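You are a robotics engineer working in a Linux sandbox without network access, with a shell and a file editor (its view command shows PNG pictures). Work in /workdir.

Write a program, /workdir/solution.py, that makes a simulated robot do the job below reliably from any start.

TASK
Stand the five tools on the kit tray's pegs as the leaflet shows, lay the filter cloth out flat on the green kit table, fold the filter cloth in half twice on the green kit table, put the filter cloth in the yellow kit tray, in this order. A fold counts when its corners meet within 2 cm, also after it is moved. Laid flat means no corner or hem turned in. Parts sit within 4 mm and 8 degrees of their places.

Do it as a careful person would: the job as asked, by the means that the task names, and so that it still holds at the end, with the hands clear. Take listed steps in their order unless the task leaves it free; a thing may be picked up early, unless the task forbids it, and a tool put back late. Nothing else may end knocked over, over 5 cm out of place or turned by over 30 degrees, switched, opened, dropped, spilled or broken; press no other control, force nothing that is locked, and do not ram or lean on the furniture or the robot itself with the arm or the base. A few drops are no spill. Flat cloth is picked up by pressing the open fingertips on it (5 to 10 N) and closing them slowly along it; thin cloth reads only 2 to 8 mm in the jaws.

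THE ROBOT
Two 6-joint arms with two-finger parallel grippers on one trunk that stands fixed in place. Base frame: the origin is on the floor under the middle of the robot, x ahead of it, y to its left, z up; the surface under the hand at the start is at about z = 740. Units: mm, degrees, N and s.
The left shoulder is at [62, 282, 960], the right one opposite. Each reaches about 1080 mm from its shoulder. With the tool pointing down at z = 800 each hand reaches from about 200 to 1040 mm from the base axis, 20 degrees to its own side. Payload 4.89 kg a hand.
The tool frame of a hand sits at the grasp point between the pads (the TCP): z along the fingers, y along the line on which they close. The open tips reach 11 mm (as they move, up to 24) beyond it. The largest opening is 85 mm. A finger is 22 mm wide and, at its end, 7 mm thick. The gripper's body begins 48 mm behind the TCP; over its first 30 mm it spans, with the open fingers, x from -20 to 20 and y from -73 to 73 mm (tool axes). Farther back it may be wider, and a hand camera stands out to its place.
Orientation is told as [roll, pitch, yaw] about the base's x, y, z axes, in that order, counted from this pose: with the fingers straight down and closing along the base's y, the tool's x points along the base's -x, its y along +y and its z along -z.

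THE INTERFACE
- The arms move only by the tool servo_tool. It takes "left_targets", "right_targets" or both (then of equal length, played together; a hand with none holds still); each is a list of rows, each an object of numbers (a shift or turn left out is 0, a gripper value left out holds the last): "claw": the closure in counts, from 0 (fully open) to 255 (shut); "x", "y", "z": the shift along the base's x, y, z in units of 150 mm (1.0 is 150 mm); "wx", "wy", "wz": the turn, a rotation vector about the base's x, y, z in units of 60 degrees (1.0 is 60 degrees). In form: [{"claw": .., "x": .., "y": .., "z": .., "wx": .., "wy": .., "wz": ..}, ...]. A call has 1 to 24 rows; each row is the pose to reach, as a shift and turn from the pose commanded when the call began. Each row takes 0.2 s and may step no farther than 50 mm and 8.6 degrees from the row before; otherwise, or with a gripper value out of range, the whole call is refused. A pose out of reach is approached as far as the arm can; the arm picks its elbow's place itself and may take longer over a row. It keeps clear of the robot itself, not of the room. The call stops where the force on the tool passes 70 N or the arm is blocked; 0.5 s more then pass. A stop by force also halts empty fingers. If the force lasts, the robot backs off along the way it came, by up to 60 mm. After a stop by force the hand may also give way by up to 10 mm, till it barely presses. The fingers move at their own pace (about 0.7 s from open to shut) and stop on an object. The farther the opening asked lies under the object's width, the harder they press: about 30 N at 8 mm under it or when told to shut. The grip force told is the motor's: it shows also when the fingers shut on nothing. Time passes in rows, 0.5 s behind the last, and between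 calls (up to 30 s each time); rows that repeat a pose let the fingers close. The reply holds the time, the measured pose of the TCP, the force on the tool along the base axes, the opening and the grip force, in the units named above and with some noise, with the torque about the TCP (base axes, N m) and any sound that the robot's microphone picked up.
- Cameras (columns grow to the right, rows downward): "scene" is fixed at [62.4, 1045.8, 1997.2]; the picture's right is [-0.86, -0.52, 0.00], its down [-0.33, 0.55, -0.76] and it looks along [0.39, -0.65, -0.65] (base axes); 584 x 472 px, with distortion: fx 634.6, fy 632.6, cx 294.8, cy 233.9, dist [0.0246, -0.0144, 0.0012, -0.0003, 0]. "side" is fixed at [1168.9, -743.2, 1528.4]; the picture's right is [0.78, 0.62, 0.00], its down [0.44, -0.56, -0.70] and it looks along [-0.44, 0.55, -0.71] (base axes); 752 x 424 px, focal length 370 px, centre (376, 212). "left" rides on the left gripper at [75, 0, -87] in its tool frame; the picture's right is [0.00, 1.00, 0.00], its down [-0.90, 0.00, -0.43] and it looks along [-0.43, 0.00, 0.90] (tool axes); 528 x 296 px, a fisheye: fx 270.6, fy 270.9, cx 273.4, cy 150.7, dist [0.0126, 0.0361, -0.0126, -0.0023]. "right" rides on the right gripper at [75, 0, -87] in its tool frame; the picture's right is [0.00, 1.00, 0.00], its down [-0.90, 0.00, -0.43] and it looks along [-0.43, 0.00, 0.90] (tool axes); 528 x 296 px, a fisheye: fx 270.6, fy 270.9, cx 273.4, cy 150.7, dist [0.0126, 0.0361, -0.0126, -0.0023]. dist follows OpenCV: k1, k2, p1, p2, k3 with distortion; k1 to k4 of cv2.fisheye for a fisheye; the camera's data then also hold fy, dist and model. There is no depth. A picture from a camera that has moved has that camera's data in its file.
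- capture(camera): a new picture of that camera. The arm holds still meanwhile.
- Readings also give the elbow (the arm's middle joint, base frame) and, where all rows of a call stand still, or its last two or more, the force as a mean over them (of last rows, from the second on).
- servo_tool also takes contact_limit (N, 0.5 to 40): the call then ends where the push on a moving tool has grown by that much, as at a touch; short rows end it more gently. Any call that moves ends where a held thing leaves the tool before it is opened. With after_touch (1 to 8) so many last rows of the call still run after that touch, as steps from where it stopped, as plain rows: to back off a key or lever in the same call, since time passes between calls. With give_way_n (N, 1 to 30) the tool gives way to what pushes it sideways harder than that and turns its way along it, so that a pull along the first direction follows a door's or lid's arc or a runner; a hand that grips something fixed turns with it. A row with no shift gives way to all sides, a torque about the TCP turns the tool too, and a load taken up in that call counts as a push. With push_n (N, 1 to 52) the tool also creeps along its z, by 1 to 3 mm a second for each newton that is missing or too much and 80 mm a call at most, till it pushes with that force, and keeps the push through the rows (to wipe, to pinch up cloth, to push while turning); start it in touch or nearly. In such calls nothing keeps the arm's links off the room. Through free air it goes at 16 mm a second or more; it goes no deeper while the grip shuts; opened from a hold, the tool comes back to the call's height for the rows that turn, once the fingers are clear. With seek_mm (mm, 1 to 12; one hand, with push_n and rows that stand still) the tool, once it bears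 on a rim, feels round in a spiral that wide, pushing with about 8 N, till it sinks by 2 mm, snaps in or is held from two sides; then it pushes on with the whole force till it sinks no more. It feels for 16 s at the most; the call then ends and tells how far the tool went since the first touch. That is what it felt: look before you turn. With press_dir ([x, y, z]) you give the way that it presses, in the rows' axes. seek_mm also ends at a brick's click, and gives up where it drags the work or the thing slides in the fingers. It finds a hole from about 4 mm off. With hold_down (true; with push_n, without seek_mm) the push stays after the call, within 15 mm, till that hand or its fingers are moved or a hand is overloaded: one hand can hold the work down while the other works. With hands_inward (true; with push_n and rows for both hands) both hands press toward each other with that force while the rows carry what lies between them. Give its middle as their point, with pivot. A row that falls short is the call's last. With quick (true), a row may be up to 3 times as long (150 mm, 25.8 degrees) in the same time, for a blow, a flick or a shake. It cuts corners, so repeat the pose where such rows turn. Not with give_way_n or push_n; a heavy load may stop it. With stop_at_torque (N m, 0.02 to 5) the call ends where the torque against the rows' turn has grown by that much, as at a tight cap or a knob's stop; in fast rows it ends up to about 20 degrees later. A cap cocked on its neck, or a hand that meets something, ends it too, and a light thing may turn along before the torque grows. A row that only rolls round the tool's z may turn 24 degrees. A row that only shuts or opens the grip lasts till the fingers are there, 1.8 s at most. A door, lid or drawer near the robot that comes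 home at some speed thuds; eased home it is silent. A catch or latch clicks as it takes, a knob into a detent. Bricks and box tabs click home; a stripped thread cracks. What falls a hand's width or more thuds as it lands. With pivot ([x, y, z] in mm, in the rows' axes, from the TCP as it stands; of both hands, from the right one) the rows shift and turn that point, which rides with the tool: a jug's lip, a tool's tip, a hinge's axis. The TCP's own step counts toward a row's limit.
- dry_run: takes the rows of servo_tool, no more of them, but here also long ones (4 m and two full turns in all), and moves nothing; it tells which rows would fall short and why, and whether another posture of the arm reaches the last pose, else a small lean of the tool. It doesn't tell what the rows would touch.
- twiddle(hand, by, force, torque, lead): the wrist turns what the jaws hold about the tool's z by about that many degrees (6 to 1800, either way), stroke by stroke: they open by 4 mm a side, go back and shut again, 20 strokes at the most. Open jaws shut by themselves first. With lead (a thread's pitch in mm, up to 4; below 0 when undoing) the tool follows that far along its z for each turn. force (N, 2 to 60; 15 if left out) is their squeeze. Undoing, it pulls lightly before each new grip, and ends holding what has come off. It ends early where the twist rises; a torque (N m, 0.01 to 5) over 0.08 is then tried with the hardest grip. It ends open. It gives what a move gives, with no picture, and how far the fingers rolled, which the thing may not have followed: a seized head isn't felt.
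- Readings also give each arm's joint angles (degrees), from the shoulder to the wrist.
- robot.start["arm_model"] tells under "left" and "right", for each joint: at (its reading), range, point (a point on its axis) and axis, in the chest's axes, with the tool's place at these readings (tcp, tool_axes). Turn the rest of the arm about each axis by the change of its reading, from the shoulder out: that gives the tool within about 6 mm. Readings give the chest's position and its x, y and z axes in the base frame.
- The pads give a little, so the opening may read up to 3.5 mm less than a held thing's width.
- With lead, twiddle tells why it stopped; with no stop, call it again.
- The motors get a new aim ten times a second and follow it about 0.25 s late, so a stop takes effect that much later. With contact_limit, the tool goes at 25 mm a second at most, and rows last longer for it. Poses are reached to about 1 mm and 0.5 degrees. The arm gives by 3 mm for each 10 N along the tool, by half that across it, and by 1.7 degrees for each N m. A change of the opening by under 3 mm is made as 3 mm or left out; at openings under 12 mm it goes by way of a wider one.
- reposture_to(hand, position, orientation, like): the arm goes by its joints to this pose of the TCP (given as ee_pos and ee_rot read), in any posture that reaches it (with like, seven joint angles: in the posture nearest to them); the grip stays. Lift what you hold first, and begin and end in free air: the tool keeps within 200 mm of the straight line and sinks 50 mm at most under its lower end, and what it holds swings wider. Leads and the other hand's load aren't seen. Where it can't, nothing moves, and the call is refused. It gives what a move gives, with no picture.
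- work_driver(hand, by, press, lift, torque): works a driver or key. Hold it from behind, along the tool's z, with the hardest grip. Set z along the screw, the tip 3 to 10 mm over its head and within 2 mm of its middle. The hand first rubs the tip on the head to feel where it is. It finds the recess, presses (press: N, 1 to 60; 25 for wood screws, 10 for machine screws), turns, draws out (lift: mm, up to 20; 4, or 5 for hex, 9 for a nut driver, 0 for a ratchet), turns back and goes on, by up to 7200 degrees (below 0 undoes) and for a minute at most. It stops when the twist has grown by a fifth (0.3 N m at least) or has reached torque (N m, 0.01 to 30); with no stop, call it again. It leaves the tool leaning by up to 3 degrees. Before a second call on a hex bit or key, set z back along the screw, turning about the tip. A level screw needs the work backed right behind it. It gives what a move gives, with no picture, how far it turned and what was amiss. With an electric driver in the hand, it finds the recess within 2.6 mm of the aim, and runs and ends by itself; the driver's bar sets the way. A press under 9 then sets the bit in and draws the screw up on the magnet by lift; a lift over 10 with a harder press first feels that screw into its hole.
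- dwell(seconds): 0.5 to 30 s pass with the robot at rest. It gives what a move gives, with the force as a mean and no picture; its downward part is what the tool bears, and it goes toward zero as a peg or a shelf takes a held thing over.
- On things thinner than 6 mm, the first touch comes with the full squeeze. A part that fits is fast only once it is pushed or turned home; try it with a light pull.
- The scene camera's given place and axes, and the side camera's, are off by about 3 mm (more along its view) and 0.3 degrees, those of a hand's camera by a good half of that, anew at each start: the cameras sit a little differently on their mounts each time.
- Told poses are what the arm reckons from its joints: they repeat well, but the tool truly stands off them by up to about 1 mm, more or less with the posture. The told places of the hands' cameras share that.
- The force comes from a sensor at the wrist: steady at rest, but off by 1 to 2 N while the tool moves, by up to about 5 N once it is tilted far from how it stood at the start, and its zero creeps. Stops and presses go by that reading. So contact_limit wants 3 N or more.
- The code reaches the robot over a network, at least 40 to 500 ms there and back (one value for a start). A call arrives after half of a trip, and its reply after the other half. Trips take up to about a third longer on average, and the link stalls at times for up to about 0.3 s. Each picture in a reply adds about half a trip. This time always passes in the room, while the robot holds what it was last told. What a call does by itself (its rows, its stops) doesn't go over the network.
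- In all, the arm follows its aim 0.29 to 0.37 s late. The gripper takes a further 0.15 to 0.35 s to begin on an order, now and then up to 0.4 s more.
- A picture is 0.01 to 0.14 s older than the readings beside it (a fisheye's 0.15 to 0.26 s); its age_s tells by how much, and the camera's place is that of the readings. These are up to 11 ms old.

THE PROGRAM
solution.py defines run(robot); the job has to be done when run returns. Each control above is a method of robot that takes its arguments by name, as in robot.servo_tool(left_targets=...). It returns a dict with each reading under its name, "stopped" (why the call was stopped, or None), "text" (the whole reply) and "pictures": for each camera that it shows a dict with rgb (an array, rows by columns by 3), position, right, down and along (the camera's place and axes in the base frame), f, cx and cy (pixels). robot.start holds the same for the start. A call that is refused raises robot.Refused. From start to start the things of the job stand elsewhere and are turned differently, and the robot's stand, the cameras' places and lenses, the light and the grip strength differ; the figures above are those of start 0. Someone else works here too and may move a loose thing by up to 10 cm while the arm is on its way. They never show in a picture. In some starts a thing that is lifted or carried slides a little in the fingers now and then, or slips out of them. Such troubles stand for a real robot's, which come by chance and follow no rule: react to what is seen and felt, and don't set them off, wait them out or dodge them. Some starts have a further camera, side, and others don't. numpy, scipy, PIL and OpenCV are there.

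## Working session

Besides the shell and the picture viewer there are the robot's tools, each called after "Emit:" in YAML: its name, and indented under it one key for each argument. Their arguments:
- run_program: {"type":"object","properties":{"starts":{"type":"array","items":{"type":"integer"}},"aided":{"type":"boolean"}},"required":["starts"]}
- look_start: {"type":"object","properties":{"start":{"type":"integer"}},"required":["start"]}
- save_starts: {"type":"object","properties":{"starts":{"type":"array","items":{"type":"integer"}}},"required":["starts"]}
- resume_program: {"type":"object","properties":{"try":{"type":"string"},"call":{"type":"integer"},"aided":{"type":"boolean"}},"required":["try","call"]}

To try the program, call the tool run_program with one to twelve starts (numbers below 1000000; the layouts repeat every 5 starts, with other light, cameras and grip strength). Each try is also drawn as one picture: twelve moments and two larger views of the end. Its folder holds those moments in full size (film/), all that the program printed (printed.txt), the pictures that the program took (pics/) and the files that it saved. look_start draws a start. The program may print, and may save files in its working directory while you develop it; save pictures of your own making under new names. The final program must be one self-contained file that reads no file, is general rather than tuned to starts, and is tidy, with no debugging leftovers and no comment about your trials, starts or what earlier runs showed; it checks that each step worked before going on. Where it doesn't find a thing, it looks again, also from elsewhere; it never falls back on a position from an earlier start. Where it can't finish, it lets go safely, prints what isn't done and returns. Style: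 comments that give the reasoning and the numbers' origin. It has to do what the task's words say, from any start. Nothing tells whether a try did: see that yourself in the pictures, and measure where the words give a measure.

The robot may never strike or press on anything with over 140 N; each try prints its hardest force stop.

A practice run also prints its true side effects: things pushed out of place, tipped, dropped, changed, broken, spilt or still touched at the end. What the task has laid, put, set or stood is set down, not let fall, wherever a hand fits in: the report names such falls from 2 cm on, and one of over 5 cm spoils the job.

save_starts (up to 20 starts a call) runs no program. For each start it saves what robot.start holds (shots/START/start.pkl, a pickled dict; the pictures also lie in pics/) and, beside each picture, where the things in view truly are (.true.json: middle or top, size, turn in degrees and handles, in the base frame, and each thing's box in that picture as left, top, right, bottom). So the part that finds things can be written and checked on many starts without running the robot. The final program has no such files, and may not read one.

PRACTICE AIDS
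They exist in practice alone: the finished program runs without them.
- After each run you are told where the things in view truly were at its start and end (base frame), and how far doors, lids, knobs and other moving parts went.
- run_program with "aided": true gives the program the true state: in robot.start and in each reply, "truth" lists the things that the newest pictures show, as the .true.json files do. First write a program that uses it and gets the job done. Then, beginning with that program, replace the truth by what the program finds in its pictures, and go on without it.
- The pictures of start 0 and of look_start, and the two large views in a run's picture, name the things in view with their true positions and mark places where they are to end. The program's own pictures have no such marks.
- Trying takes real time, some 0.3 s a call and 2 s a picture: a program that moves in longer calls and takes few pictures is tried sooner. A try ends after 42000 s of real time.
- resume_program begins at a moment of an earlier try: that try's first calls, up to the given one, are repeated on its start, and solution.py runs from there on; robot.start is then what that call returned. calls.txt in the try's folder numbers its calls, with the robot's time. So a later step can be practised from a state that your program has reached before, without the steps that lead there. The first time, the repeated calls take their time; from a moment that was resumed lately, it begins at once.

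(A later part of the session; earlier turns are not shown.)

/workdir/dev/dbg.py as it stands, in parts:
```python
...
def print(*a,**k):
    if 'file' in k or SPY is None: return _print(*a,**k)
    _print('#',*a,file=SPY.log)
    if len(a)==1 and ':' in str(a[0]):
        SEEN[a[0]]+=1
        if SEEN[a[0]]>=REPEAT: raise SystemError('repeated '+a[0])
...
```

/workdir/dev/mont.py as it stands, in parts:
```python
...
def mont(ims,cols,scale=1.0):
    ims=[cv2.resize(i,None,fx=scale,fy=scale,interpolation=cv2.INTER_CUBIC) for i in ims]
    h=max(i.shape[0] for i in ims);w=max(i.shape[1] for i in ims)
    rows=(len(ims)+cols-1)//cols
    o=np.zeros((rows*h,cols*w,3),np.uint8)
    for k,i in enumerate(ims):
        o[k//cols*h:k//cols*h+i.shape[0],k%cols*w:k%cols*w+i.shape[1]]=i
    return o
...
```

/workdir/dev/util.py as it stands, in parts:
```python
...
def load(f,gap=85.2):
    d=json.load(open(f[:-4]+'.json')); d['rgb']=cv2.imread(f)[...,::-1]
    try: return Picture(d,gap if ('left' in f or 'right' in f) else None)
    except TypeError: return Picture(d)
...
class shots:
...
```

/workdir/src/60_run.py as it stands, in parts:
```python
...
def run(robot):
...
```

View /workdir/tmp/a.png

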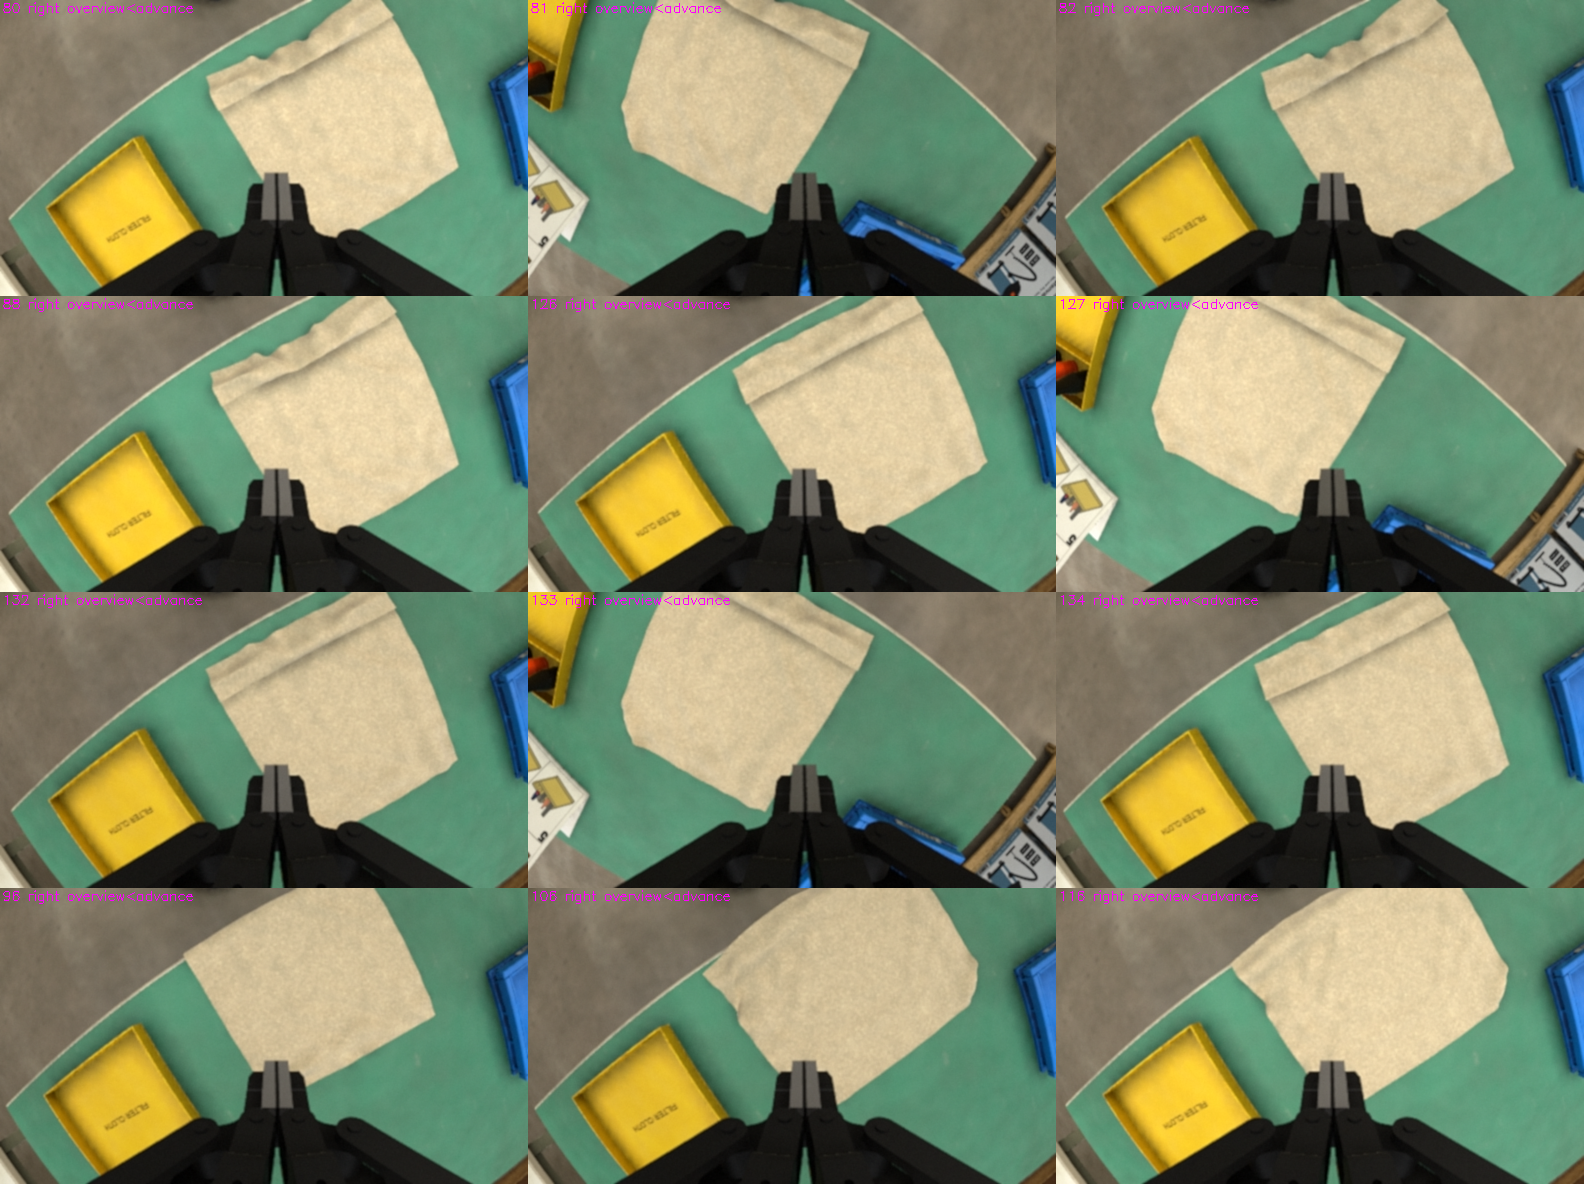

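```bash
cd /workdir/dev; cat > zoom.py <<'E'
from util import *
# zoom.py run[/start] idx:x0,y0,x1,y1 ...
r=sys.argv[1].split('/'); S=shots(int(r[0]),r[1] if len(r)>1 else None); ims=[]
for a in sys.argv[2:]:
    k,b=a.split(':'); x0,y0,x1,y1=map(int,b.split(',')); i=cv2.imread(S.files[int(k)])[y0:y1,x0:x1]; s=min(500/i.shape[1],375/i.shape[0])
    i=cv2.resize(i,None,fx=s,fy=s,interpolation=cv2.INTER_CUBIC); o=np.zeros((375,500,3),np.uint8); o[:i.shape[0],:i.shape[1]]=i[:375,:500]; ims.append(o)
cv2.imwrite('/workdir/tmp/a.png',mont(ims,3))
E
python3 zoom.py 53/13 51:180,0,380,150 52:100,0,340,180 53:190,0,370,135 54:140,0,380,180 55:230,60,470,240 56:90,60,330,240; cat ../src/20_vision.py | sed -n 1,140p
```

```text
# --------------------------------------------------------------------------
# Seeing: only the hand cameras are used, since the others stand anywhere.
# --------------------------------------------------------------------------
HIDDEN, GREEN, BLUE, ORANGE, YELLOW, DARK, GREY, BEIGE = range(8)
TABLE_RGB = np.array([92.0, 162.0, 132.0])


class Picture:
    """A hand camera's picture, with the camera's model and a colour class for each pixel."""

    def __init__(self, data, gap, mount_error=np.zeros(6)):
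        self.rgb = np.ascontiguousarray(data["rgb"], dtype=np.uint8)
        self.told_origin = np.array(data["position"], float)
        self.told_axes = np.array([data["right"], data["down"], data["along"]], float)
        self.focal = np.array([data["f"], data.get("fy", data["f"])], float)
        self.centre = np.array([data["cx"], data["cy"]], float)
        # The lens as a table: a ray's angle off the axis against its radius in the picture.
        self.angles = np.linspace(0.0, 1.45, 400)
        k = np.array(data.get("dist", np.zeros(5)), float)
        if data.get("model") == "fisheye":
            self.radii = self.angles * np.polyval([k[3], k[2], k[1], k[0], 1.0], self.angles ** 2)
        else:
            flat = np.tan(self.angles)
            self.radii = np.maximum.accumulate(flat * np.polyval([k[-1], k[1], k[0], 1.0], flat ** 2))
        self.remount(mount_error)
        self.tint = self._balanced()
        self.classes = self._classified(gap)

    def remount(self, error):
        """Correct the told pose by a shift (mm) and a turn (degrees) in the camera's own axes."""
        self.origin = self.told_origin + error[:3] @ self.told_axes
        self.axes = Rotation.from_rotvec(error[3:], degrees=True).as_matrix() @ self.told_axes

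    def _pixels(self, local):
        side = np.maximum(np.hypot(local[..., 0], local[..., 1]), 1e-9)
        radius = np.interp(np.arctan2(side, local[..., 2]), self.angles, self.radii)
        return local[..., :2] * (radius / side)[..., None] * self.focal + self.centre

    def project(self, points):
        """Pixels of base-frame points; those beside or behind the camera land outside the picture."""
        return self._pixels((np.asarray(points, float) - self.origin) @ self.axes.T)

    def rays(self, pixels):
        flat = (np.asarray(pixels, float) - self.centre) / self.focal
        radius = np.maximum(np.linalg.norm(flat, axis=-1), 1e-9)
        angle = np.interp(radius, self.radii, self.angles)
        return np.concatenate([flat * (np.sin(angle) / radius)[..., None], np.cos(angle)[..., None]], -1) @ self.axes

    def on_level(self, pixels, height):
        """Where the rays through these pixels meet the level so high over the table."""
        rays = self.rays(pixels)
        length = (TABLE_Z + height - self.origin[2]) / np.minimum(rays[..., 2], -1e-3)
        return (self.origin + rays * length[..., None])[..., :2]

    def sample(self, image, points, smooth=False):
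        """The image's values at a grid of base-frame points; 0 outside the picture."""
        return cv2.remap(image, self.project(points).astype(np.float32), None,
                         cv2.INTER_LINEAR if smooth else cv2.INTER_NEAREST)

    def _balanced(self):
        """Exposure and colour cast are taken out by scaling the table top to its usual green."""
        soft = cv2.GaussianBlur(self.rgb.astype(np.float32), (0, 0), 0.7)
        r, g, b = np.moveaxis(soft, -1, 0)
        table = (g > 1.25 * r) & (g > 1.03 * b) & (b > 1.05 * r) & (g > 50)
        if table.sum() < 1500:
            return soft
        lit = table & (g >= np.median(g[table]))
        gain = TABLE_RGB / np.median(soft[lit], axis=0)
        # Cameras also differ in saturation, which is no cast: the cast is put right only in part.
        return soft * (gain[1] * np.clip(gain / gain[1], 0.88, 1.14) ** 0.5).astype(np.float32)

    def _classified(self, gap):
        r, g, b = np.moveaxis(self.tint, -1, 0)
        classes = np.where((r > 1.04 * b) | (g > 175), BEIGE, GREY).astype(np.uint8)
        classes[(b < 0.5 * g) & (r > 0.9 * g)] = YELLOW
        classes[(g > 1.22 * r) & (g > 0.95 * b)] = GREEN
        classes[(self.tint.max(axis=-1) < 50) | ((self.tint.max(axis=-1) < 74) & (g - r < 25))] = DARK
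        classes[(r > 1.55 * g + 8) & (r > b)] = ORANGE
        classes[(b > 1.12 * g + 8) & (b > 1.45 * r + 8)] = BLUE
        # The fingers: pad, its bracket and the link down to the body, as (x, from y, to y, z).
        tip = tip_reach(gap)
        half = gap / 2
        levels = [(13, half - 2.5, half + 10.5, tip + 2), (14, half - 2.5, half + 18, tip - 18),
                  (15, half - 2.5, half + 22, tip - 38), (20, half - 2, half + 33, tip - 47), (20, 8, half / 2 + 50, -52)]
        for sign, pair in itertools.product((1, -1), zip(levels, levels[1:])):
            corners = np.array([(sx * x, sign * y, z) for x, *ys, z in pair for y in ys for sx in (1, -1)])
            pixels = self._pixels((corners - CAMERA_IN_TOOL) @ CAMERA_AXES.T)
            cv2.fillConvexPoly(classes, cv2.convexHull(np.round(pixels).astype(np.int32)), HIDDEN)
        return classes

    def patches(self, colours, least):
        """The pixels (column, row) of each patch of these colours, the largest first."""
        mask = cv2.morphologyEx(np.isin(self.classes, colours).astype(np.uint8), cv2.MORPH_OPEN, np.ones((3, 3)))
        _, labels, stats, _ = cv2.connectedComponentsWithStats(mask)
        order = 1 + np.argsort(-stats[1:, cv2.CC_STAT_AREA])
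        return [np.argwhere(labels == i)[:, ::-1] for i in order if stats[i, cv2.CC_STAT_AREA] >= least]


def loft(*levels):
    """A solid as rings of points, from (height, half length, half width, corner radius) levels."""
    angle = np.radians(np.concatenate([np.linspace(0.01, 89.99, 6) + 90 * i for i in range(4)]))
    way = np.stack([np.cos(angle), np.sin(angle)], -1)
    return np.array([np.c_[np.sign(way) * [a - r, b - r] + way * r, np.full(len(way), z)] for z, a, b, r in levels])


def resting(rings, place):
    """Rotation and foot of a solid on the table.

    A place is (x, y, yaw); that of a fallen tool goes on with its tilt, its spin and how high it is propped up.
    """
    x, y, yaw, tilt, spin, propped = np.r_[place, 0.0, 0.0, 0.0][:6]
    rot = Rotation.from_euler("ZYZ", [yaw, tilt, spin], degrees=True).as_matrix()
    return rot, np.array([x, y, TABLE_Z + abs(propped) - (rings @ rot[2]).min()])


def silhouette(picture, rings):
    """A solid's outline, filled, at twice the picture's resolution, and the colour classes there."""
    pixels = picture.project(rings)
    size = picture.classes.shape[::-1]
    low = np.clip(np.floor(pixels.min(axis=(0, 1))).astype(int) - 6, 0, np.subtract(size, 1))
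    high = np.clip(np.ceil(pixels.max(axis=(0, 1))).astype(int) + 7, low + 1, size)
    classes = cv2.resize(picture.classes[low[1]:high[1], low[0]:high[0]], None, fx=2, fy=2,
                         interpolation=cv2.INTER_NEAREST)
    mask = np.zeros_like(classes)
    fine = np.round(((pixels - low) * 2 + 0.5) * 8).astype(np.int32)
    for i in range(len(fine) - 1):
        cv2.fillConvexPoly(mask, cv2.convexHull(fine[i:i + 2].reshape(-1, 2)), 1, shift=3)
    return mask, classes


def class_counts(mask, classes):
    return cv2.calcHist([classes], [0], mask, [8], [0, 8]).ravel()


def climb(score, start, steps, rounds):
    """Maximise by trying steps along each axis, halving them each round."""
    best = np.array(start, float)
    value = score(best)
    for scale in 0.5 ** np.arange(rounds):
```

View /workdir/tmp/a.png

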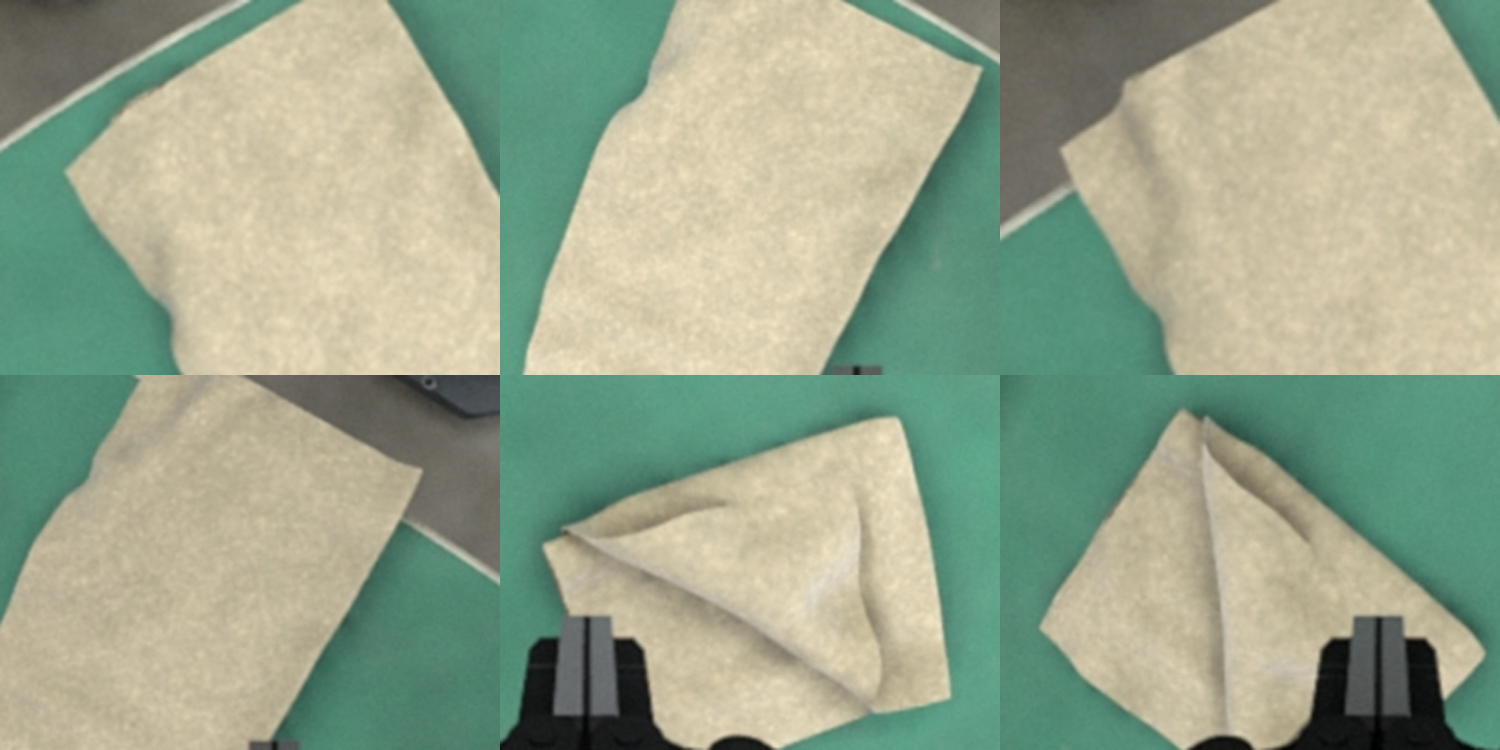

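```bash
cd /workdir
cp -r src old/src_053; cat dev/ed.py; python3 - <<'E'
import pickle
m=pickle.load(open('/workdir/runs/053_start22/meta.pkl','rb')); print(m[77]['n'],m[77]['mount'],m[77]['state'])
m=pickle.load(open('/workdir/runs/053_start13/meta.pkl','rb')); print(m[50]['n'],m[50]['mount'])
E
sed -n '300,312p' runs/053_start22/calls.txt; grep -n -E "^(30[0-9]) " runs/053_start22/log.txt | cut -c1-100; grep -n "tray" runs/053_start22/log.txt | head -5; sed -n 1,402p src/30_world.py | grep -n "def "
```

```text
def edit(p,*pairs):
    p='/workdir/src/'+p.replace('src/',''); s=open(p).read()
    for a,b in pairs:
        if isinstance(a,tuple): i=s.index(a[0]); j=s.index(a[1],i) if a[1] else len(s); s=s[:i]+b+s[j:]
        else:
            assert s.count(a)==1,(a,s.count(a)); s=s.replace(a,b)
    open(p,'w').write(s)
306 [-0.92886387  0.43144757 -0.06886662  0.13999186 -0.07299402 -0.03967124] {'time_s': 694.0, 'left_ee_pos': [579.2, 460.6, 989.7], 'left_ee_rot': [-0.1, 0.2, -0.1], 'left_finger_gap': 0.0, 'right_ee_pos': [747.3, 68.6, 1019.1], 'right_ee_rot': [1.0, 4.2, 30.3], 'right_finger_gap': 0.0}
211 [ 0.92109719 -0.68751304 -0.9264096   0.15939674 -0.0925165  -0.03080022]
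300 668.3 s capture
301 672.4 s servo_tool
302 676.1 s servo_tool
303 677.2 s servo_tool
304 680.8 s servo_tool
305 686.0 s servo_tool
306 687.1 s servo_tool
307 691.3 s servo_tool
308 691.4 s capture
309 694.0 s servo_tool
310 694.1 s capture
311 701.4 s servo_tool
312 701.5 s capture
362:300 t681/1689 wipe<smooth L [887.7,102.2,31.6] [5,0,-65] F[0,-1,1] g11.9/0 R [599.3,-520.6,249.7
363:301 t686/1705 wipe<smooth L [921.8,117.5,14.6] [0,0,-65] F[0,0,5] g80.9/2
364:302 t687/1708 rise<wipe L [921.0,117.1,66.8] [0,0,-65] F[0,-1,-1] g79.5/0
365:303 t691/1712 overview<advance L [579.0,460.8,249.7] [0,0,0] F[0,0,0] g0.0/26 R [747.2,-121.5,27
366:304 PIC 76 right overview<advance
367:305 t694/1715 overview<advance R [747.3,68.6,279.1] [1,4,30] F[0,0,1] g0.0/27
368:306 PIC 77 right overview<advance
371:307 t701/1723 take_corners<relay L [681.8,-139.5,71.3] [0,0,-9] F[-1,0,0] g85.1/0 R [931.4,-182.
372:308 PIC 78 left take_corners<relay
374:309 PIC 79 right take_corners<relay
7:7 t11/11 gauge_tray<stand L [580.6,459.9,249.5] [0,0,0] F[0,-1,0] g85.1/0 R [919.2,-447.5,120.8] [0,0,-80] F[0,0,0] g85.1/0
8:8 PIC 4 right gauge_tray<stand
9:9 t15/14 gauge_tray<stand R [940.1,-423.8,120.7] [0,0,0] F[0,-1,0] g85.1/0
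10:10 PIC 5 right gauge_tray<stand
11:11 t18/17 gauge_tray<stand R [915.0,-398.6,120.5] [0,0,90] F[0,-1,0] g85.1/0
22:def level(points, height):
28:def from_frame(place, points):
33:def box_distance(place, half, points):
42:def clearance(obstacles, centres, radii):
53:def find_peg(picture, guess, reach=9.0):
84:    def __init__(self, rig):
97:    def obstacles(self, but=None):
116:    def room(self, points, but=None):
121:    def route(self, hand, pos, rot, lowest=0.0):
140:    def low_way(self, start, goal, tool):
165:    def travel(self, goals, gap=None, lowest=0.0):
178:    def park(self, hand):
181:    def travel_alone(self, hand, pos, rot, gap=MAX_GAP, lowest=0.0):
190:    def look_over(self, count):
198:    def survey(self, count=2):
223:    def find_heap(self, pictures):
235:    def find_box(self, box, pictures, keep=0.93):
248:        def score(place):
256:    def candidates(self, tool, pictures, heights):
269:    def floor(self, xy):
276:    def over_bin(self, points):
279:    def find_tool(self, tool, pictures):
281:        def tried(guess, rounds):
311:    def gauge_tray(self):
337:        def misfit(unknown):
347:    def gauge_box(self, box):
359:    def follow_boxes(self, pictures):
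367:    def gauge_front(self, picture):
375:    def slide_bin(self, goal):
379:        def pose(place, height):
397:    def peg(self, tool):
400:    def on_peg(self, tool):
```

```bash
cd /workdir; cat src/30_world.py
```

```text
# --------------------------------------------------------------------------
# The bench: what stands where, and how the hands get about without touching it.
# --------------------------------------------------------------------------
# The tray's own x points from the cloth's compartment to the pegs; measured from close pictures.
PEGS = np.array([(113.0, y) for y in (100.0, 55.7, 2.0, -51.4, -97.3)])
PEG_TOP, TRAY_FLOOR, TRAY_WALL = 25.5, 4.0, 30.0
COMPARTMENT = np.array([-43.0, 0.0])
BIN_RIM = 16.0
# The green mat ends this far short of the table's edge.
RIM = 4.0
# Places from which the hands look over the table (TCP x, y, height), nearest first.
LOOKOUTS = [{"left": (730, 200, 290), "right": (730, -420, 290)},
            {"left": (770, 380, 270), "right": (700, -90, 270)},
            {"left": (690, 40, 250), "right": (770, -560, 270)}]
PARKED = {"left": (above((580, 460), 250), facing(0)), "right": (above((600, -520), 250), facing(0))}
# All of the table top that the arms can reach, as a grid.
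GRID_STEP = 6.0
GRID = np.stack(np.meshgrid(np.arange(480, 1200, GRID_STEP), np.arange(-860, 660, GRID_STEP), indexing="ij"), -1)


def level(points, height):
    """Points of the table top, raised to a height."""
    points = np.asarray(points, float)
    return np.concatenate([points, np.full(points.shape[:-1] + (1,), TABLE_Z + height)], -1)


def from_frame(place, points):
    ahead = heading(place[2])
    return np.asarray(place[:2]) + np.asarray(points) @ np.array([ahead, left_of(ahead)])


def box_distance(place, half, points):
    """Distance of points from a rectangle on the table, or a disc if `half` is one number; negative inside."""
    if np.ndim(half) == 0:
        return np.linalg.norm(points - np.asarray(place[:2]), axis=-1) - half
    ahead = heading(place[2])
    beyond = np.abs((points - np.asarray(place[:2])) @ np.array([ahead, left_of(ahead)]).T) - half
    return np.linalg.norm(np.maximum(beyond, 0.0), axis=-1) + np.minimum(beyond.max(axis=-1), 0.0)


def clearance(obstacles, centres, radii):
    """The least distance between spheres and upright boxes (place, half size, height)."""
    least = 1000.0
    for place, half, height in obstacles:
        aside = box_distance(place, half, centres[:, :2])
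        over = centres[:, 2] - TABLE_Z - height
        apart = np.hypot(np.maximum(aside, 0), np.maximum(over, 0)) + np.minimum(np.maximum(aside, over), 0)
        least = min(least, float((apart - radii).min()))
    return least


def find_peg(picture, guess, reach=9.0):
    """The middle of the peg top near a guess, or None.  The top is a bright disc, 27 mm wide."""
    span = np.arange(-reach - 20, reach + 20.1, 0.5)
    patch = np.asarray(guess) + np.stack(np.meshgrid(span, span, indexing="ij"), -1)
    light = picture.sample(np.ascontiguousarray(picture.tint[..., 1]), level(patch, PEG_TOP), smooth=True)
    yellow = picture.sample(picture.classes, level(patch, PEG_TOP)) == YELLOW
    radius = np.hypot(*np.meshgrid(*[np.arange(-18, 18.1, 0.5)] * 2))
    disc, ring = radius < 13, (radius > 15) & (radius < 18)
    contrast = cv2.filter2D(np.log(light + 20), -1, disc / disc.sum() - ring / ring.sum())
    contrast[cv2.filter2D(yellow.astype(np.float32), -1, (radius < 15) / (radius < 15).sum()) < 0.97] = 0
    contrast[np.linalg.norm(patch - guess, axis=-1) > reach] = 0
    peak = np.unravel_index(contrast.argmax(), contrast.shape)
    if contrast[peak] < 0.1:
        return None
    # Along each ray the top ends where it first gets a tenth darker; a circle is fitted to these ends.
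    ways = np.array([heading(a) for a in range(0, 360, 6)])
    radii = np.arange(8, 19, 0.2)
    rays = ndimage.map_coordinates(light, np.moveaxis(peak + 2 * ways[:, None] * radii[:, None], -1, 0), order=1)
    darker = rays < 0.9 * np.median(rays[:, :8])
    ends = (ways * radii[darker.argmax(axis=1)][:, None])[darker.any(axis=1)]
    if len(ends) < 30:
        return None
    circle = optimize.least_squares(lambda c: np.linalg.norm(ends - c[:2], axis=1) - c[2], [0, 0, 13.5],
                                    loss="soft_l1", f_scale=0.5)
    good = 11.5 < circle.x[2] < 16 and np.median(np.abs(circle.fun)) < 0.8
    return patch[peak] + circle.x[:2] if good else None


class Bench:
    """What is known of the table and the things on it."""

    def __init__(self, rig):
        self.rig = rig
        self.tools = make_tools()
        self.tray = Thing("kit tray", loft((0, 157, 127, 2), (TRAY_WALL, 157, 127, 2)), [YELLOW], [([YELLOW], 0.3)])
        self.bin = Thing("cloth bin", loft((0, 110, 135, 2), (45, 110, 135, 2)), [BLUE], [([BLUE], 0.2)])
        self.front = None
        self.top = None
        self.green = np.zeros(GRID.shape[:2], bool)
        self.heap = None
        self.gauged = False

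    # ---- getting about ----

    def obstacles(self, but=None):
        boxes = [] if self.heap is None else [self.heap]
        for thing in [self.tray, self.bin, *self.tools]:
            if thing is but or thing.place is None:
                continue
            if thing not in self.tools:
                for side in np.array([(1, 0), (-1, 0), (0, 1), (0, -1)]):
                    wall = np.r_[from_frame(thing.place, side * (thing.half - 3)), thing.place[2]]
                    boxes.append((wall, np.where(side, 3.0, thing.half), thing.height))
                if thing is self.tray:
                    row = np.r_[from_frame(thing.place, (PEGS[0, 0], 0)), thing.place[2]]
                    boxes.append((row, thing.half - (PEGS[0, 0], 0), PEG_TOP))
            elif len(thing.place) == 3:
                boxes.append((thing.place, thing.half[0] if thing.round else thing.half, thing.height + TRAY_FLOOR))
            else:
                middle = from_frame(thing.place, [thing.height / 2, 0])
                boxes.append((np.r_[middle, thing.place[2]], np.array([thing.height / 2, thing.half[0]]), 56.0))
        return boxes

    def room(self, points, but=None):
        """How far points of the table top are from the nearest thing."""
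        boxes = [(box.place, box.half, 0) for box in (self.tray, self.bin) if box.place is not None]
        return np.min([box_distance(place, half, np.asarray(points)) for place, half, _ in boxes + self.obstacles(but)], axis=0)

    def route(self, hand, pos, rot, lowest=0.0):
        """Waypoints to a pose: up, across at the lowest height that clears everything, and down."""
        start, turned = self.rig.aim[hand]
        pos = np.asarray(pos, float)
        middle = (start + pos) / 2
        # The wrist must not roll through its end stop, which lies opposite the arm's own bearing.
        rolls = [wrap(bearing(tool_axes(r)[:, 1]) - 90 - outward(hand, p) - 10 * SIDE[hand])
                 for p, r in ((start, turned), (pos, rot))]
        if abs(rolls[0] - rolls[1]) > 150:
            halfway = facing(outward(hand, middle) + 10 * SIDE[hand] + np.mean(rolls))
        else:
            halfway = between((start, turned), (pos, rot), 0.5)[1]
        obstacles, gap = self.obstacles(), self.rig.gap(hand)
        for height in np.arange(max(lowest, 70.0), max(lowest, 190.0) + 1, 20.0):
            way = [(above(p, max(p[2] - TABLE_Z, height)), r) for p, r in ((start, turned), (middle, halfway), (pos, rot))]
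            if all(clearance(obstacles, *hand_spheres(p, r, gap)) > 14 for p, r in poses_along(way)):
                break
        return [(p, within_reach(hand, p, r, 3.0)) for p, r in way] + [(pos, rot)]

    def low_way(self, start, goal, tool):
        """Spots, 24 mm apart, that lead a tool round the other things and keep it off the table's edge."""
        radius = min(tool.half.max(), 28.0)
        inland = ndimage.distance_transform_edt(self.top) * GRID_STEP
        toll = 1 + np.clip(130 - inland, 0, None) ** 2 / 500 + 500.0 * (GRID[..., 0] > max(start[0], goal[0]) + 60)
        for place, half, height in self.obstacles(but=tool):
            apart = box_distance(place, half, GRID) - radius
            toll += (height / 45) ** 2 * (np.clip(40 - apart, 0, 35) ** 2 / 700 + 8.0 * (apart < 6))
        index = np.arange(toll.size).reshape(toll.shape)
        pairs = [(index[:-1], index[1:]), (index[:, :-1], index[:, 1:]),
                 (index[:-1, :-1], index[1:, 1:]), (index[:-1, 1:], index[1:, :-1])]
        first, second = (np.concatenate([pair[i].ravel() for pair in pairs]) for i in (0, 1))
        cells, toll = GRID.reshape(-1, 2), toll.ravel()
        cost = np.linalg.norm(cells[first] - cells[second], axis=1) * (toll[first] + toll[second])
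        here, there = (np.linalg.norm(cells - p[:2], axis=1).argmin() for p in (start, goal))
        graph = sparse.coo_matrix((cost, (first, second)), shape=(len(cells), len(cells)))
        _, onward = csgraph.dijkstra(graph, directed=False, indices=there, return_predecessors=True)
        way = [here]
        while way[-1] != there:
            way.append(onward[way[-1]])
        line = ndimage.uniform_filter1d(np.vstack([start[:2], start[:2], cells[way[1:-1]], goal, goal]), 3, axis=0)
        run = np.r_[0.0, np.linalg.norm(np.diff(line, axis=0), axis=1).cumsum()]
        marks = np.linspace(0.0, run[-1], 2 + int(run[-1] / 24))
        return np.stack([np.interp(marks, run, column) for column in line.T], -1)

    def travel(self, goals, gap=None, lowest=0.0):
        """Take empty hands to poses."""
        goals = {hand: goal for hand, goal in goals.items()
                 if dist(goal[0], self.rig.aim[hand][0]) > 0.3 or (goal[1] * self.rig.aim[hand][1].inv()).magnitude() > 0.01}
        routes = {hand: self.route(hand, *goal, lowest) for hand, goal in goals.items()}
        if len(routes) == 2 and self.rig.closest(routes) < 20:
            in_turn = [{hand: way + way[-1:] * len(way) if hand == first else [self.rig.aim[hand]] * len(way) + way
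                        for hand, way in routes.items()} for first in HANDS]
            routes = max(routes, *in_turn, key=lambda paths: round(self.rig.closest(paths)))
        stopped = routes and self.rig.follow(routes, gap=gap)
        if stopped:
            raise Trouble(stopped)

    def park(self, hand):
        self.travel({hand: PARKED[hand]})

    def travel_alone(self, hand, pos, rot, gap=MAX_GAP, lowest=0.0):
        """Take one hand to a pose and the other out of its way."""
        other = OTHER[hand]
        if dist(self.rig.aim[other][0][:2], pos[:2]) < 300 and dist(self.rig.aim[hand][0][:2], pos[:2]) < 250:
            self.park(other)
        self.travel({hand: (pos, rot), other: PARKED[other]}, gap, lowest)

    # ---- finding things ----

    def look_over(self, count):
        """Pictures of the table from so many lookouts per hand."""
        pictures = []
        for spots in LOOKOUTS[:count]:
            self.travel({hand: (above(spot, spot[2]), facing(0, -10)) for hand, spot in spots.items()}, MAX_GAP, 190)
            pictures += [self.rig.picture(hand) for hand in HANDS]
        return pictures

    def survey(self, count=2):
        """Find the table's outline, the tray, the bin and the tools afresh."""
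        pictures = self.look_over(count)
        seen = np.array([picture.sample(picture.classes, level(GRID, 0)) for picture in pictures])
        self.green |= ndimage.binary_opening((seen == GREEN).any(axis=0), iterations=2)
        labels, _ = ndimage.label(self.green)
        cells = np.argwhere(labels == 1 + np.bincount(labels.ravel(), minlength=2)[1:].argmax())
        if len(cells) < 2000:
            raise Trouble("the green table is not in sight")
        hull = cv2.convexHull(cells[:, ::-1].astype(np.int32))
        self.top = cv2.fillConvexPoly(np.zeros(labels.shape, np.uint8), hull, 1) > 0
        # The mat begins, on average, half a cell before its first cell.
        middle = np.abs(GRID[0, :, 1] + 100) < 300
        self.front = float(np.mean(GRID[self.top.argmax(axis=0)[middle], 0, 0])) - RIM - GRID_STEP / 2
        self.bin.place = self.find_box(self.bin, pictures)
        tray = self.find_box(self.tray, pictures)
        if tray is None:
            raise Trouble("the kit tray is not in sight")
        if tray is not self.tray.place:
            self.tray.place, self.gauged = tray, False
        for tool in self.tools:
            tool.place = self.find_tool(tool, pictures)
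        self.heap = self.find_heap(pictures)
        return pictures

    def find_heap(self, pictures):
        """A box round the heaped cloth: beige that hides the table, nearer to the bin than the leaflet is."""
        seen = np.array([picture.sample(picture.classes, level(GRID, 30.0)) for picture in pictures])
        covered = (seen == BEIGE).any(axis=0) & ~np.isin(seen, [GREEN, BLUE]).any(axis=0) & self.top
        labels, count = ndimage.label(ndimage.binary_opening(covered, iterations=2))
        patches = [cells for cells in (GRID[labels == i + 1] for i in range(count)) if len(cells) > 120]
        if not patches or self.bin.place is None:
            return None
        cells = min(patches, key=lambda cells: dist(cells.mean(axis=0), self.bin.place[:2]))
        middle, size, yaw = cv2.minAreaRect(cells.astype(np.float32))
        return np.r_[middle, yaw], np.array(size) / 2, 90.0

    def find_box(self, box, pictures, keep=0.93):
        """A box covers the cells at which no picture shows the table, neither at its foot nor at its rim."""
        seen = np.array([p.sample(p.classes, level(GRID, h)) for p in pictures for h in (0.0, box.height)])
        table = (seen == GREEN).any(axis=0)
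        coloured = np.isin(seen, box.colours).any(axis=0) & ~table & self.top
        labels, _ = ndimage.label(ndimage.binary_closing(coloured, iterations=2))
        cells = GRID[labels == 1 + np.bincount(labels.ravel(), minlength=2)[1:].argmax()]
        if len(cells) < 300:
            return None
        middle, _, yaw = cv2.minAreaRect(cells.astype(np.float32))
        near = np.linalg.norm(GRID - middle, axis=-1) < 300
        points, votes = GRID[near], (1.0 * coloured - table)[near]

        def score(place):
            return np.clip(0.5 - box_distance(place, box.half, points) / GRID_STEP, 0, 1) @ votes
        place = max((climb(score, [*middle, yaw + turn], [16, 16, 8], 6) for turn in (0, 90)), key=score)
        # A box that is seen only in part fits in more ways than one: it stays where it was if that fits as well.
        if box.place is not None and score(box.place) > keep * score(place):
            return box.place
        return np.r_[place[:2], wrap(place[2], 180)]

    def candidates(self, tool, pictures, heights):
        """Patches of the table over which, at these heights, the pictures show only the tool's colours."""
        seen = np.array([picture.sample(picture.classes, level(GRID, h)) for picture in pictures for h in heights])
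        # One cell's leeway, as the cameras are off by a few mm and the crevice tool is thin.
        fitting = ndimage.binary_dilation(np.isin(seen, tool.colours), np.ones((1, 3, 3))).sum(axis=0)
        likely = (fitting >= 0.8 * (seen != HIDDEN).sum(axis=0)) & np.isin(seen, tool.marks[0][0]).any(axis=0)
        likely &= self.top & (np.linalg.norm(np.abs(GRID) - ARM_BASE[:2], axis=-1) < 1150)
        if BLUE in tool.colours and self.bin.place is not None:
            likely &= box_distance(self.bin.place, self.bin.half, GRID) > 12
        labels, count = ndimage.label(likely)
        patches = [GRID[labels == i + 1] for i in range(count)]
        return sorted((cells for cells in patches if 3 <= len(cells) <= 500), key=len, reverse=True)[:6]

    def floor(self, xy):
        """The height of what a thing stands on there."""
        for box, height in ((self.tray, TRAY_FLOOR), (self.bin, 8.0)):
            if box.place is not None and box_distance(box.place, box.half, np.asarray(xy[:2])) < 0:
                return height
        return 0.0

    def over_bin(self, points):
        return self.bin.place is not None and box_distance(self.bin.place, self.bin.half, points).min() < -8

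    def find_tool(self, tool, pictures):
        """The place, standing or fallen, that explains the pictures best; None if none does."""
        def tried(guess, rounds):
            floor = self.floor(guess)
            views = sorted((p for p in pictures if p.sample(p.classes, level([[guess[:2]]], 20))[0, 0] != HIDDEN),
                           key=lambda p: dist(p.origin, above(guess, 0)))[:2]
            place = tool.fit(views, guess, rounds=rounds, floor=floor)
            solid = tool.solid(place, floor)
            # A sliver that peeps out from behind a finger proves nothing.
            shown = max((np.mean(p.sample(p.classes, solid) != HIDDEN) for p in views), default=0.0)
            return tool.match(views, solid, tool.marks) * min(shown / 0.7, 1.0), place

        if tool.place is not None:
            quality, place = tried(tool.place, 5)
            if quality > 0.8:
                return place
        found = [] if tool.place is None else [(quality, place)]
        found += [tried([*cells.mean(axis=0), yaw], 3)
                  for cells in self.candidates(tool, pictures, tool.height * np.array([0.15, 0.45, 0.75]))
                  for yaw in ((0,) if tool.round else (0, 90))]
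        quality, place = max(found, key=lambda item: item[0], default=(0.0, None))
        if quality < 0.8:
            for cells in self.candidates(tool, pictures, [18.0]):
                middle = cells.mean(axis=0)
                lengthwise = bearing(np.linalg.svd(cells - middle, full_matrices=False)[2][0])
                for turn in (0, 90, 180, 270) if len(cells) > 25 else ():
                    foot = middle - 0.45 * tool.height * heading(lengthwise + turn)
                    worth, fallen = tried([*foot, lengthwise + turn, 90, 90, 0], 3)
                    found.append((worth - 0.05, fallen))
            quality, place = max(found, key=lambda item: item[0], default=(0.0, None))
        return tried(place, 6)[1] if quality > 0.6 else None

    def gauge_tray(self):
        """Place the tray by its pegs, seen with the wrist at three rolls.

        The camera's mounting error turns with the wrist and the pegs don't, so both come out.
        """
        in_tray = sum(tool.place is not None and self.floor(tool.place) == TRAY_FLOOR for tool in self.tools)
        height = 190 if in_tray else 120
        for flip in (0, 180):
            place = self.tray.place + [0, 0, flip]
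            sights = []
            for roll in (-80, 0, 90):
                pos = above(from_frame(place, PEGS[2]) + 25 * heading(self.tray.place[2] + roll), height)
                self.travel_alone("right", pos, within_reach("right", pos, facing(self.tray.place[2] + roll)))
                picture = self.rig.picture("right")
                for peg in PEGS:
                    found = find_peg(picture, from_frame(place, peg), 14.0)
                    if found is not None:
                        sights.append((picture, picture.project(above(found, PEG_TOP)), peg))
            if len(sights) >= max(len(PEGS) - in_tray, 1):
                break
        else:
            raise Trouble("the pegs are not in sight")
        # How far the tray's yaw and the mounting error may be off; the latter, once found, stays as it is.
        known = self.rig.mount_error["right"]
        spread = np.r_[2.0, np.repeat([2.0, 0.2], 3) * (0.1 if known.any() else 1.0)]

        def misfit(unknown):
            errors = [(unknown[2:] - np.r_[place[2], known]) / spread]
            for picture, pixel, peg in sights:
                picture.remount(unknown[3:])
                errors.append((picture.on_level(pixel, PEG_TOP) - from_frame(unknown[:3], peg)) / 0.4)
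            return np.concatenate(errors)
        solved = optimize.least_squares(misfit, np.r_[place, np.zeros(6)], loss="soft_l1").x
        self.tray.place, self.rig.mount_error["right"] = solved[:3], solved[3:]
        self.gauged = True

    def gauge_box(self, box):
        """Place the tray or the bin anew, by two views from above it."""
        if box.place is None:
            return
        hand, pictures = "left" if box.place[1] > 0 else "right", []
        for aside in (70, -70):
            pos = above((min(box.place[0], 800.0), box.place[1] + aside), 260)
            self.travel_alone(hand, pos, within_reach(hand, pos, facing(0)), gap=0.0)
            pictures.append(self.rig.picture(hand))
        found = self.find_box(box, pictures, keep=0.985)
        box.place = box.place if found is None else found

    def follow_boxes(self, pictures):
        """Find the tray or the bin again if the table shows where it stood."""
        for box in (self.tray, self.bin):
            if box.place is not None:
                cells = level(GRID[box_distance(box.place, box.half, GRID) < -8][None], 0)
                if np.any([picture.sample(picture.classes, cells) == GREEN for picture in pictures], axis=0).sum() > 25:
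                    self.gauge_box(box)

    def gauge_front(self, picture):
        """Place the table's front edge more finely, by a picture from above it."""
        xs, ys = self.front + np.arange(-15, 25, 0.5), picture.origin[1] + np.arange(-200, 201, 5.0)
        seen = picture.sample(picture.classes, level(np.stack(np.meshgrid(xs, ys, indexing="ij"), -1), 0))
        plain = (seen[0] != HIDDEN) & (seen[0] != GREEN) & (seen[-10:] == GREEN).all(axis=0)
        if plain.sum() > 10:
            self.front = float(np.median(xs[(seen[:, plain] == GREEN).argmax(axis=0)])) - RIM

    def slide_bin(self, goal):
        """Slide the empty bin to a place, by the rim that faces the robot; gives whether it is seen there."""
        rig, box = self.rig, self.bin

        def pose(place, height):
            depth, yaw = box.half[int(abs(wrap(box.place[2], 180)) > 45)], wrap(box.place[2], 90) + place[2] - box.place[2]
            return reaching("left", above(place[:2] - (depth - BIN_RIM / 2) * heading(yaw), box.height + height), facing(yaw - 90))
        for tries_left in (2, 1, 0):
            self.gauge_box(box)
            off = np.r_[goal[:2] - box.place[:2], wrap(goal[2] - box.place[2], 90)]
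            print("bin", box.place, off)  # DBG
            there = np.hypot(*off[:2]) < 20 and abs(off[2]) < 10
            if there or not tries_left:
                return there
            self.travel_alone("left", *pose(box.place, 12), gap=BIN_RIM + 40)
            if not rig.move("left", *pose(box.place, -18), contact_limit=TOUCH):
                rig.jaws({"left": BIN_RIM - 8})
                rig.follow({"left": [pose(box.place + share * off, -18) for share in np.linspace(0.2, 1, 5)]}, speed=120)
                rig.jaws({"left": BIN_RIM + 30})
                box.place = box.place + off
            rig.shift("left", 40 * UP)

    def peg(self, tool):
        return from_frame(self.tray.place, PEGS[self.tools.index(tool)])

    def on_peg(self, tool):
        return tool.place is not None and len(tool.place) == 3 and dist(tool.place[:2], self.peg(tool)) < 12
```

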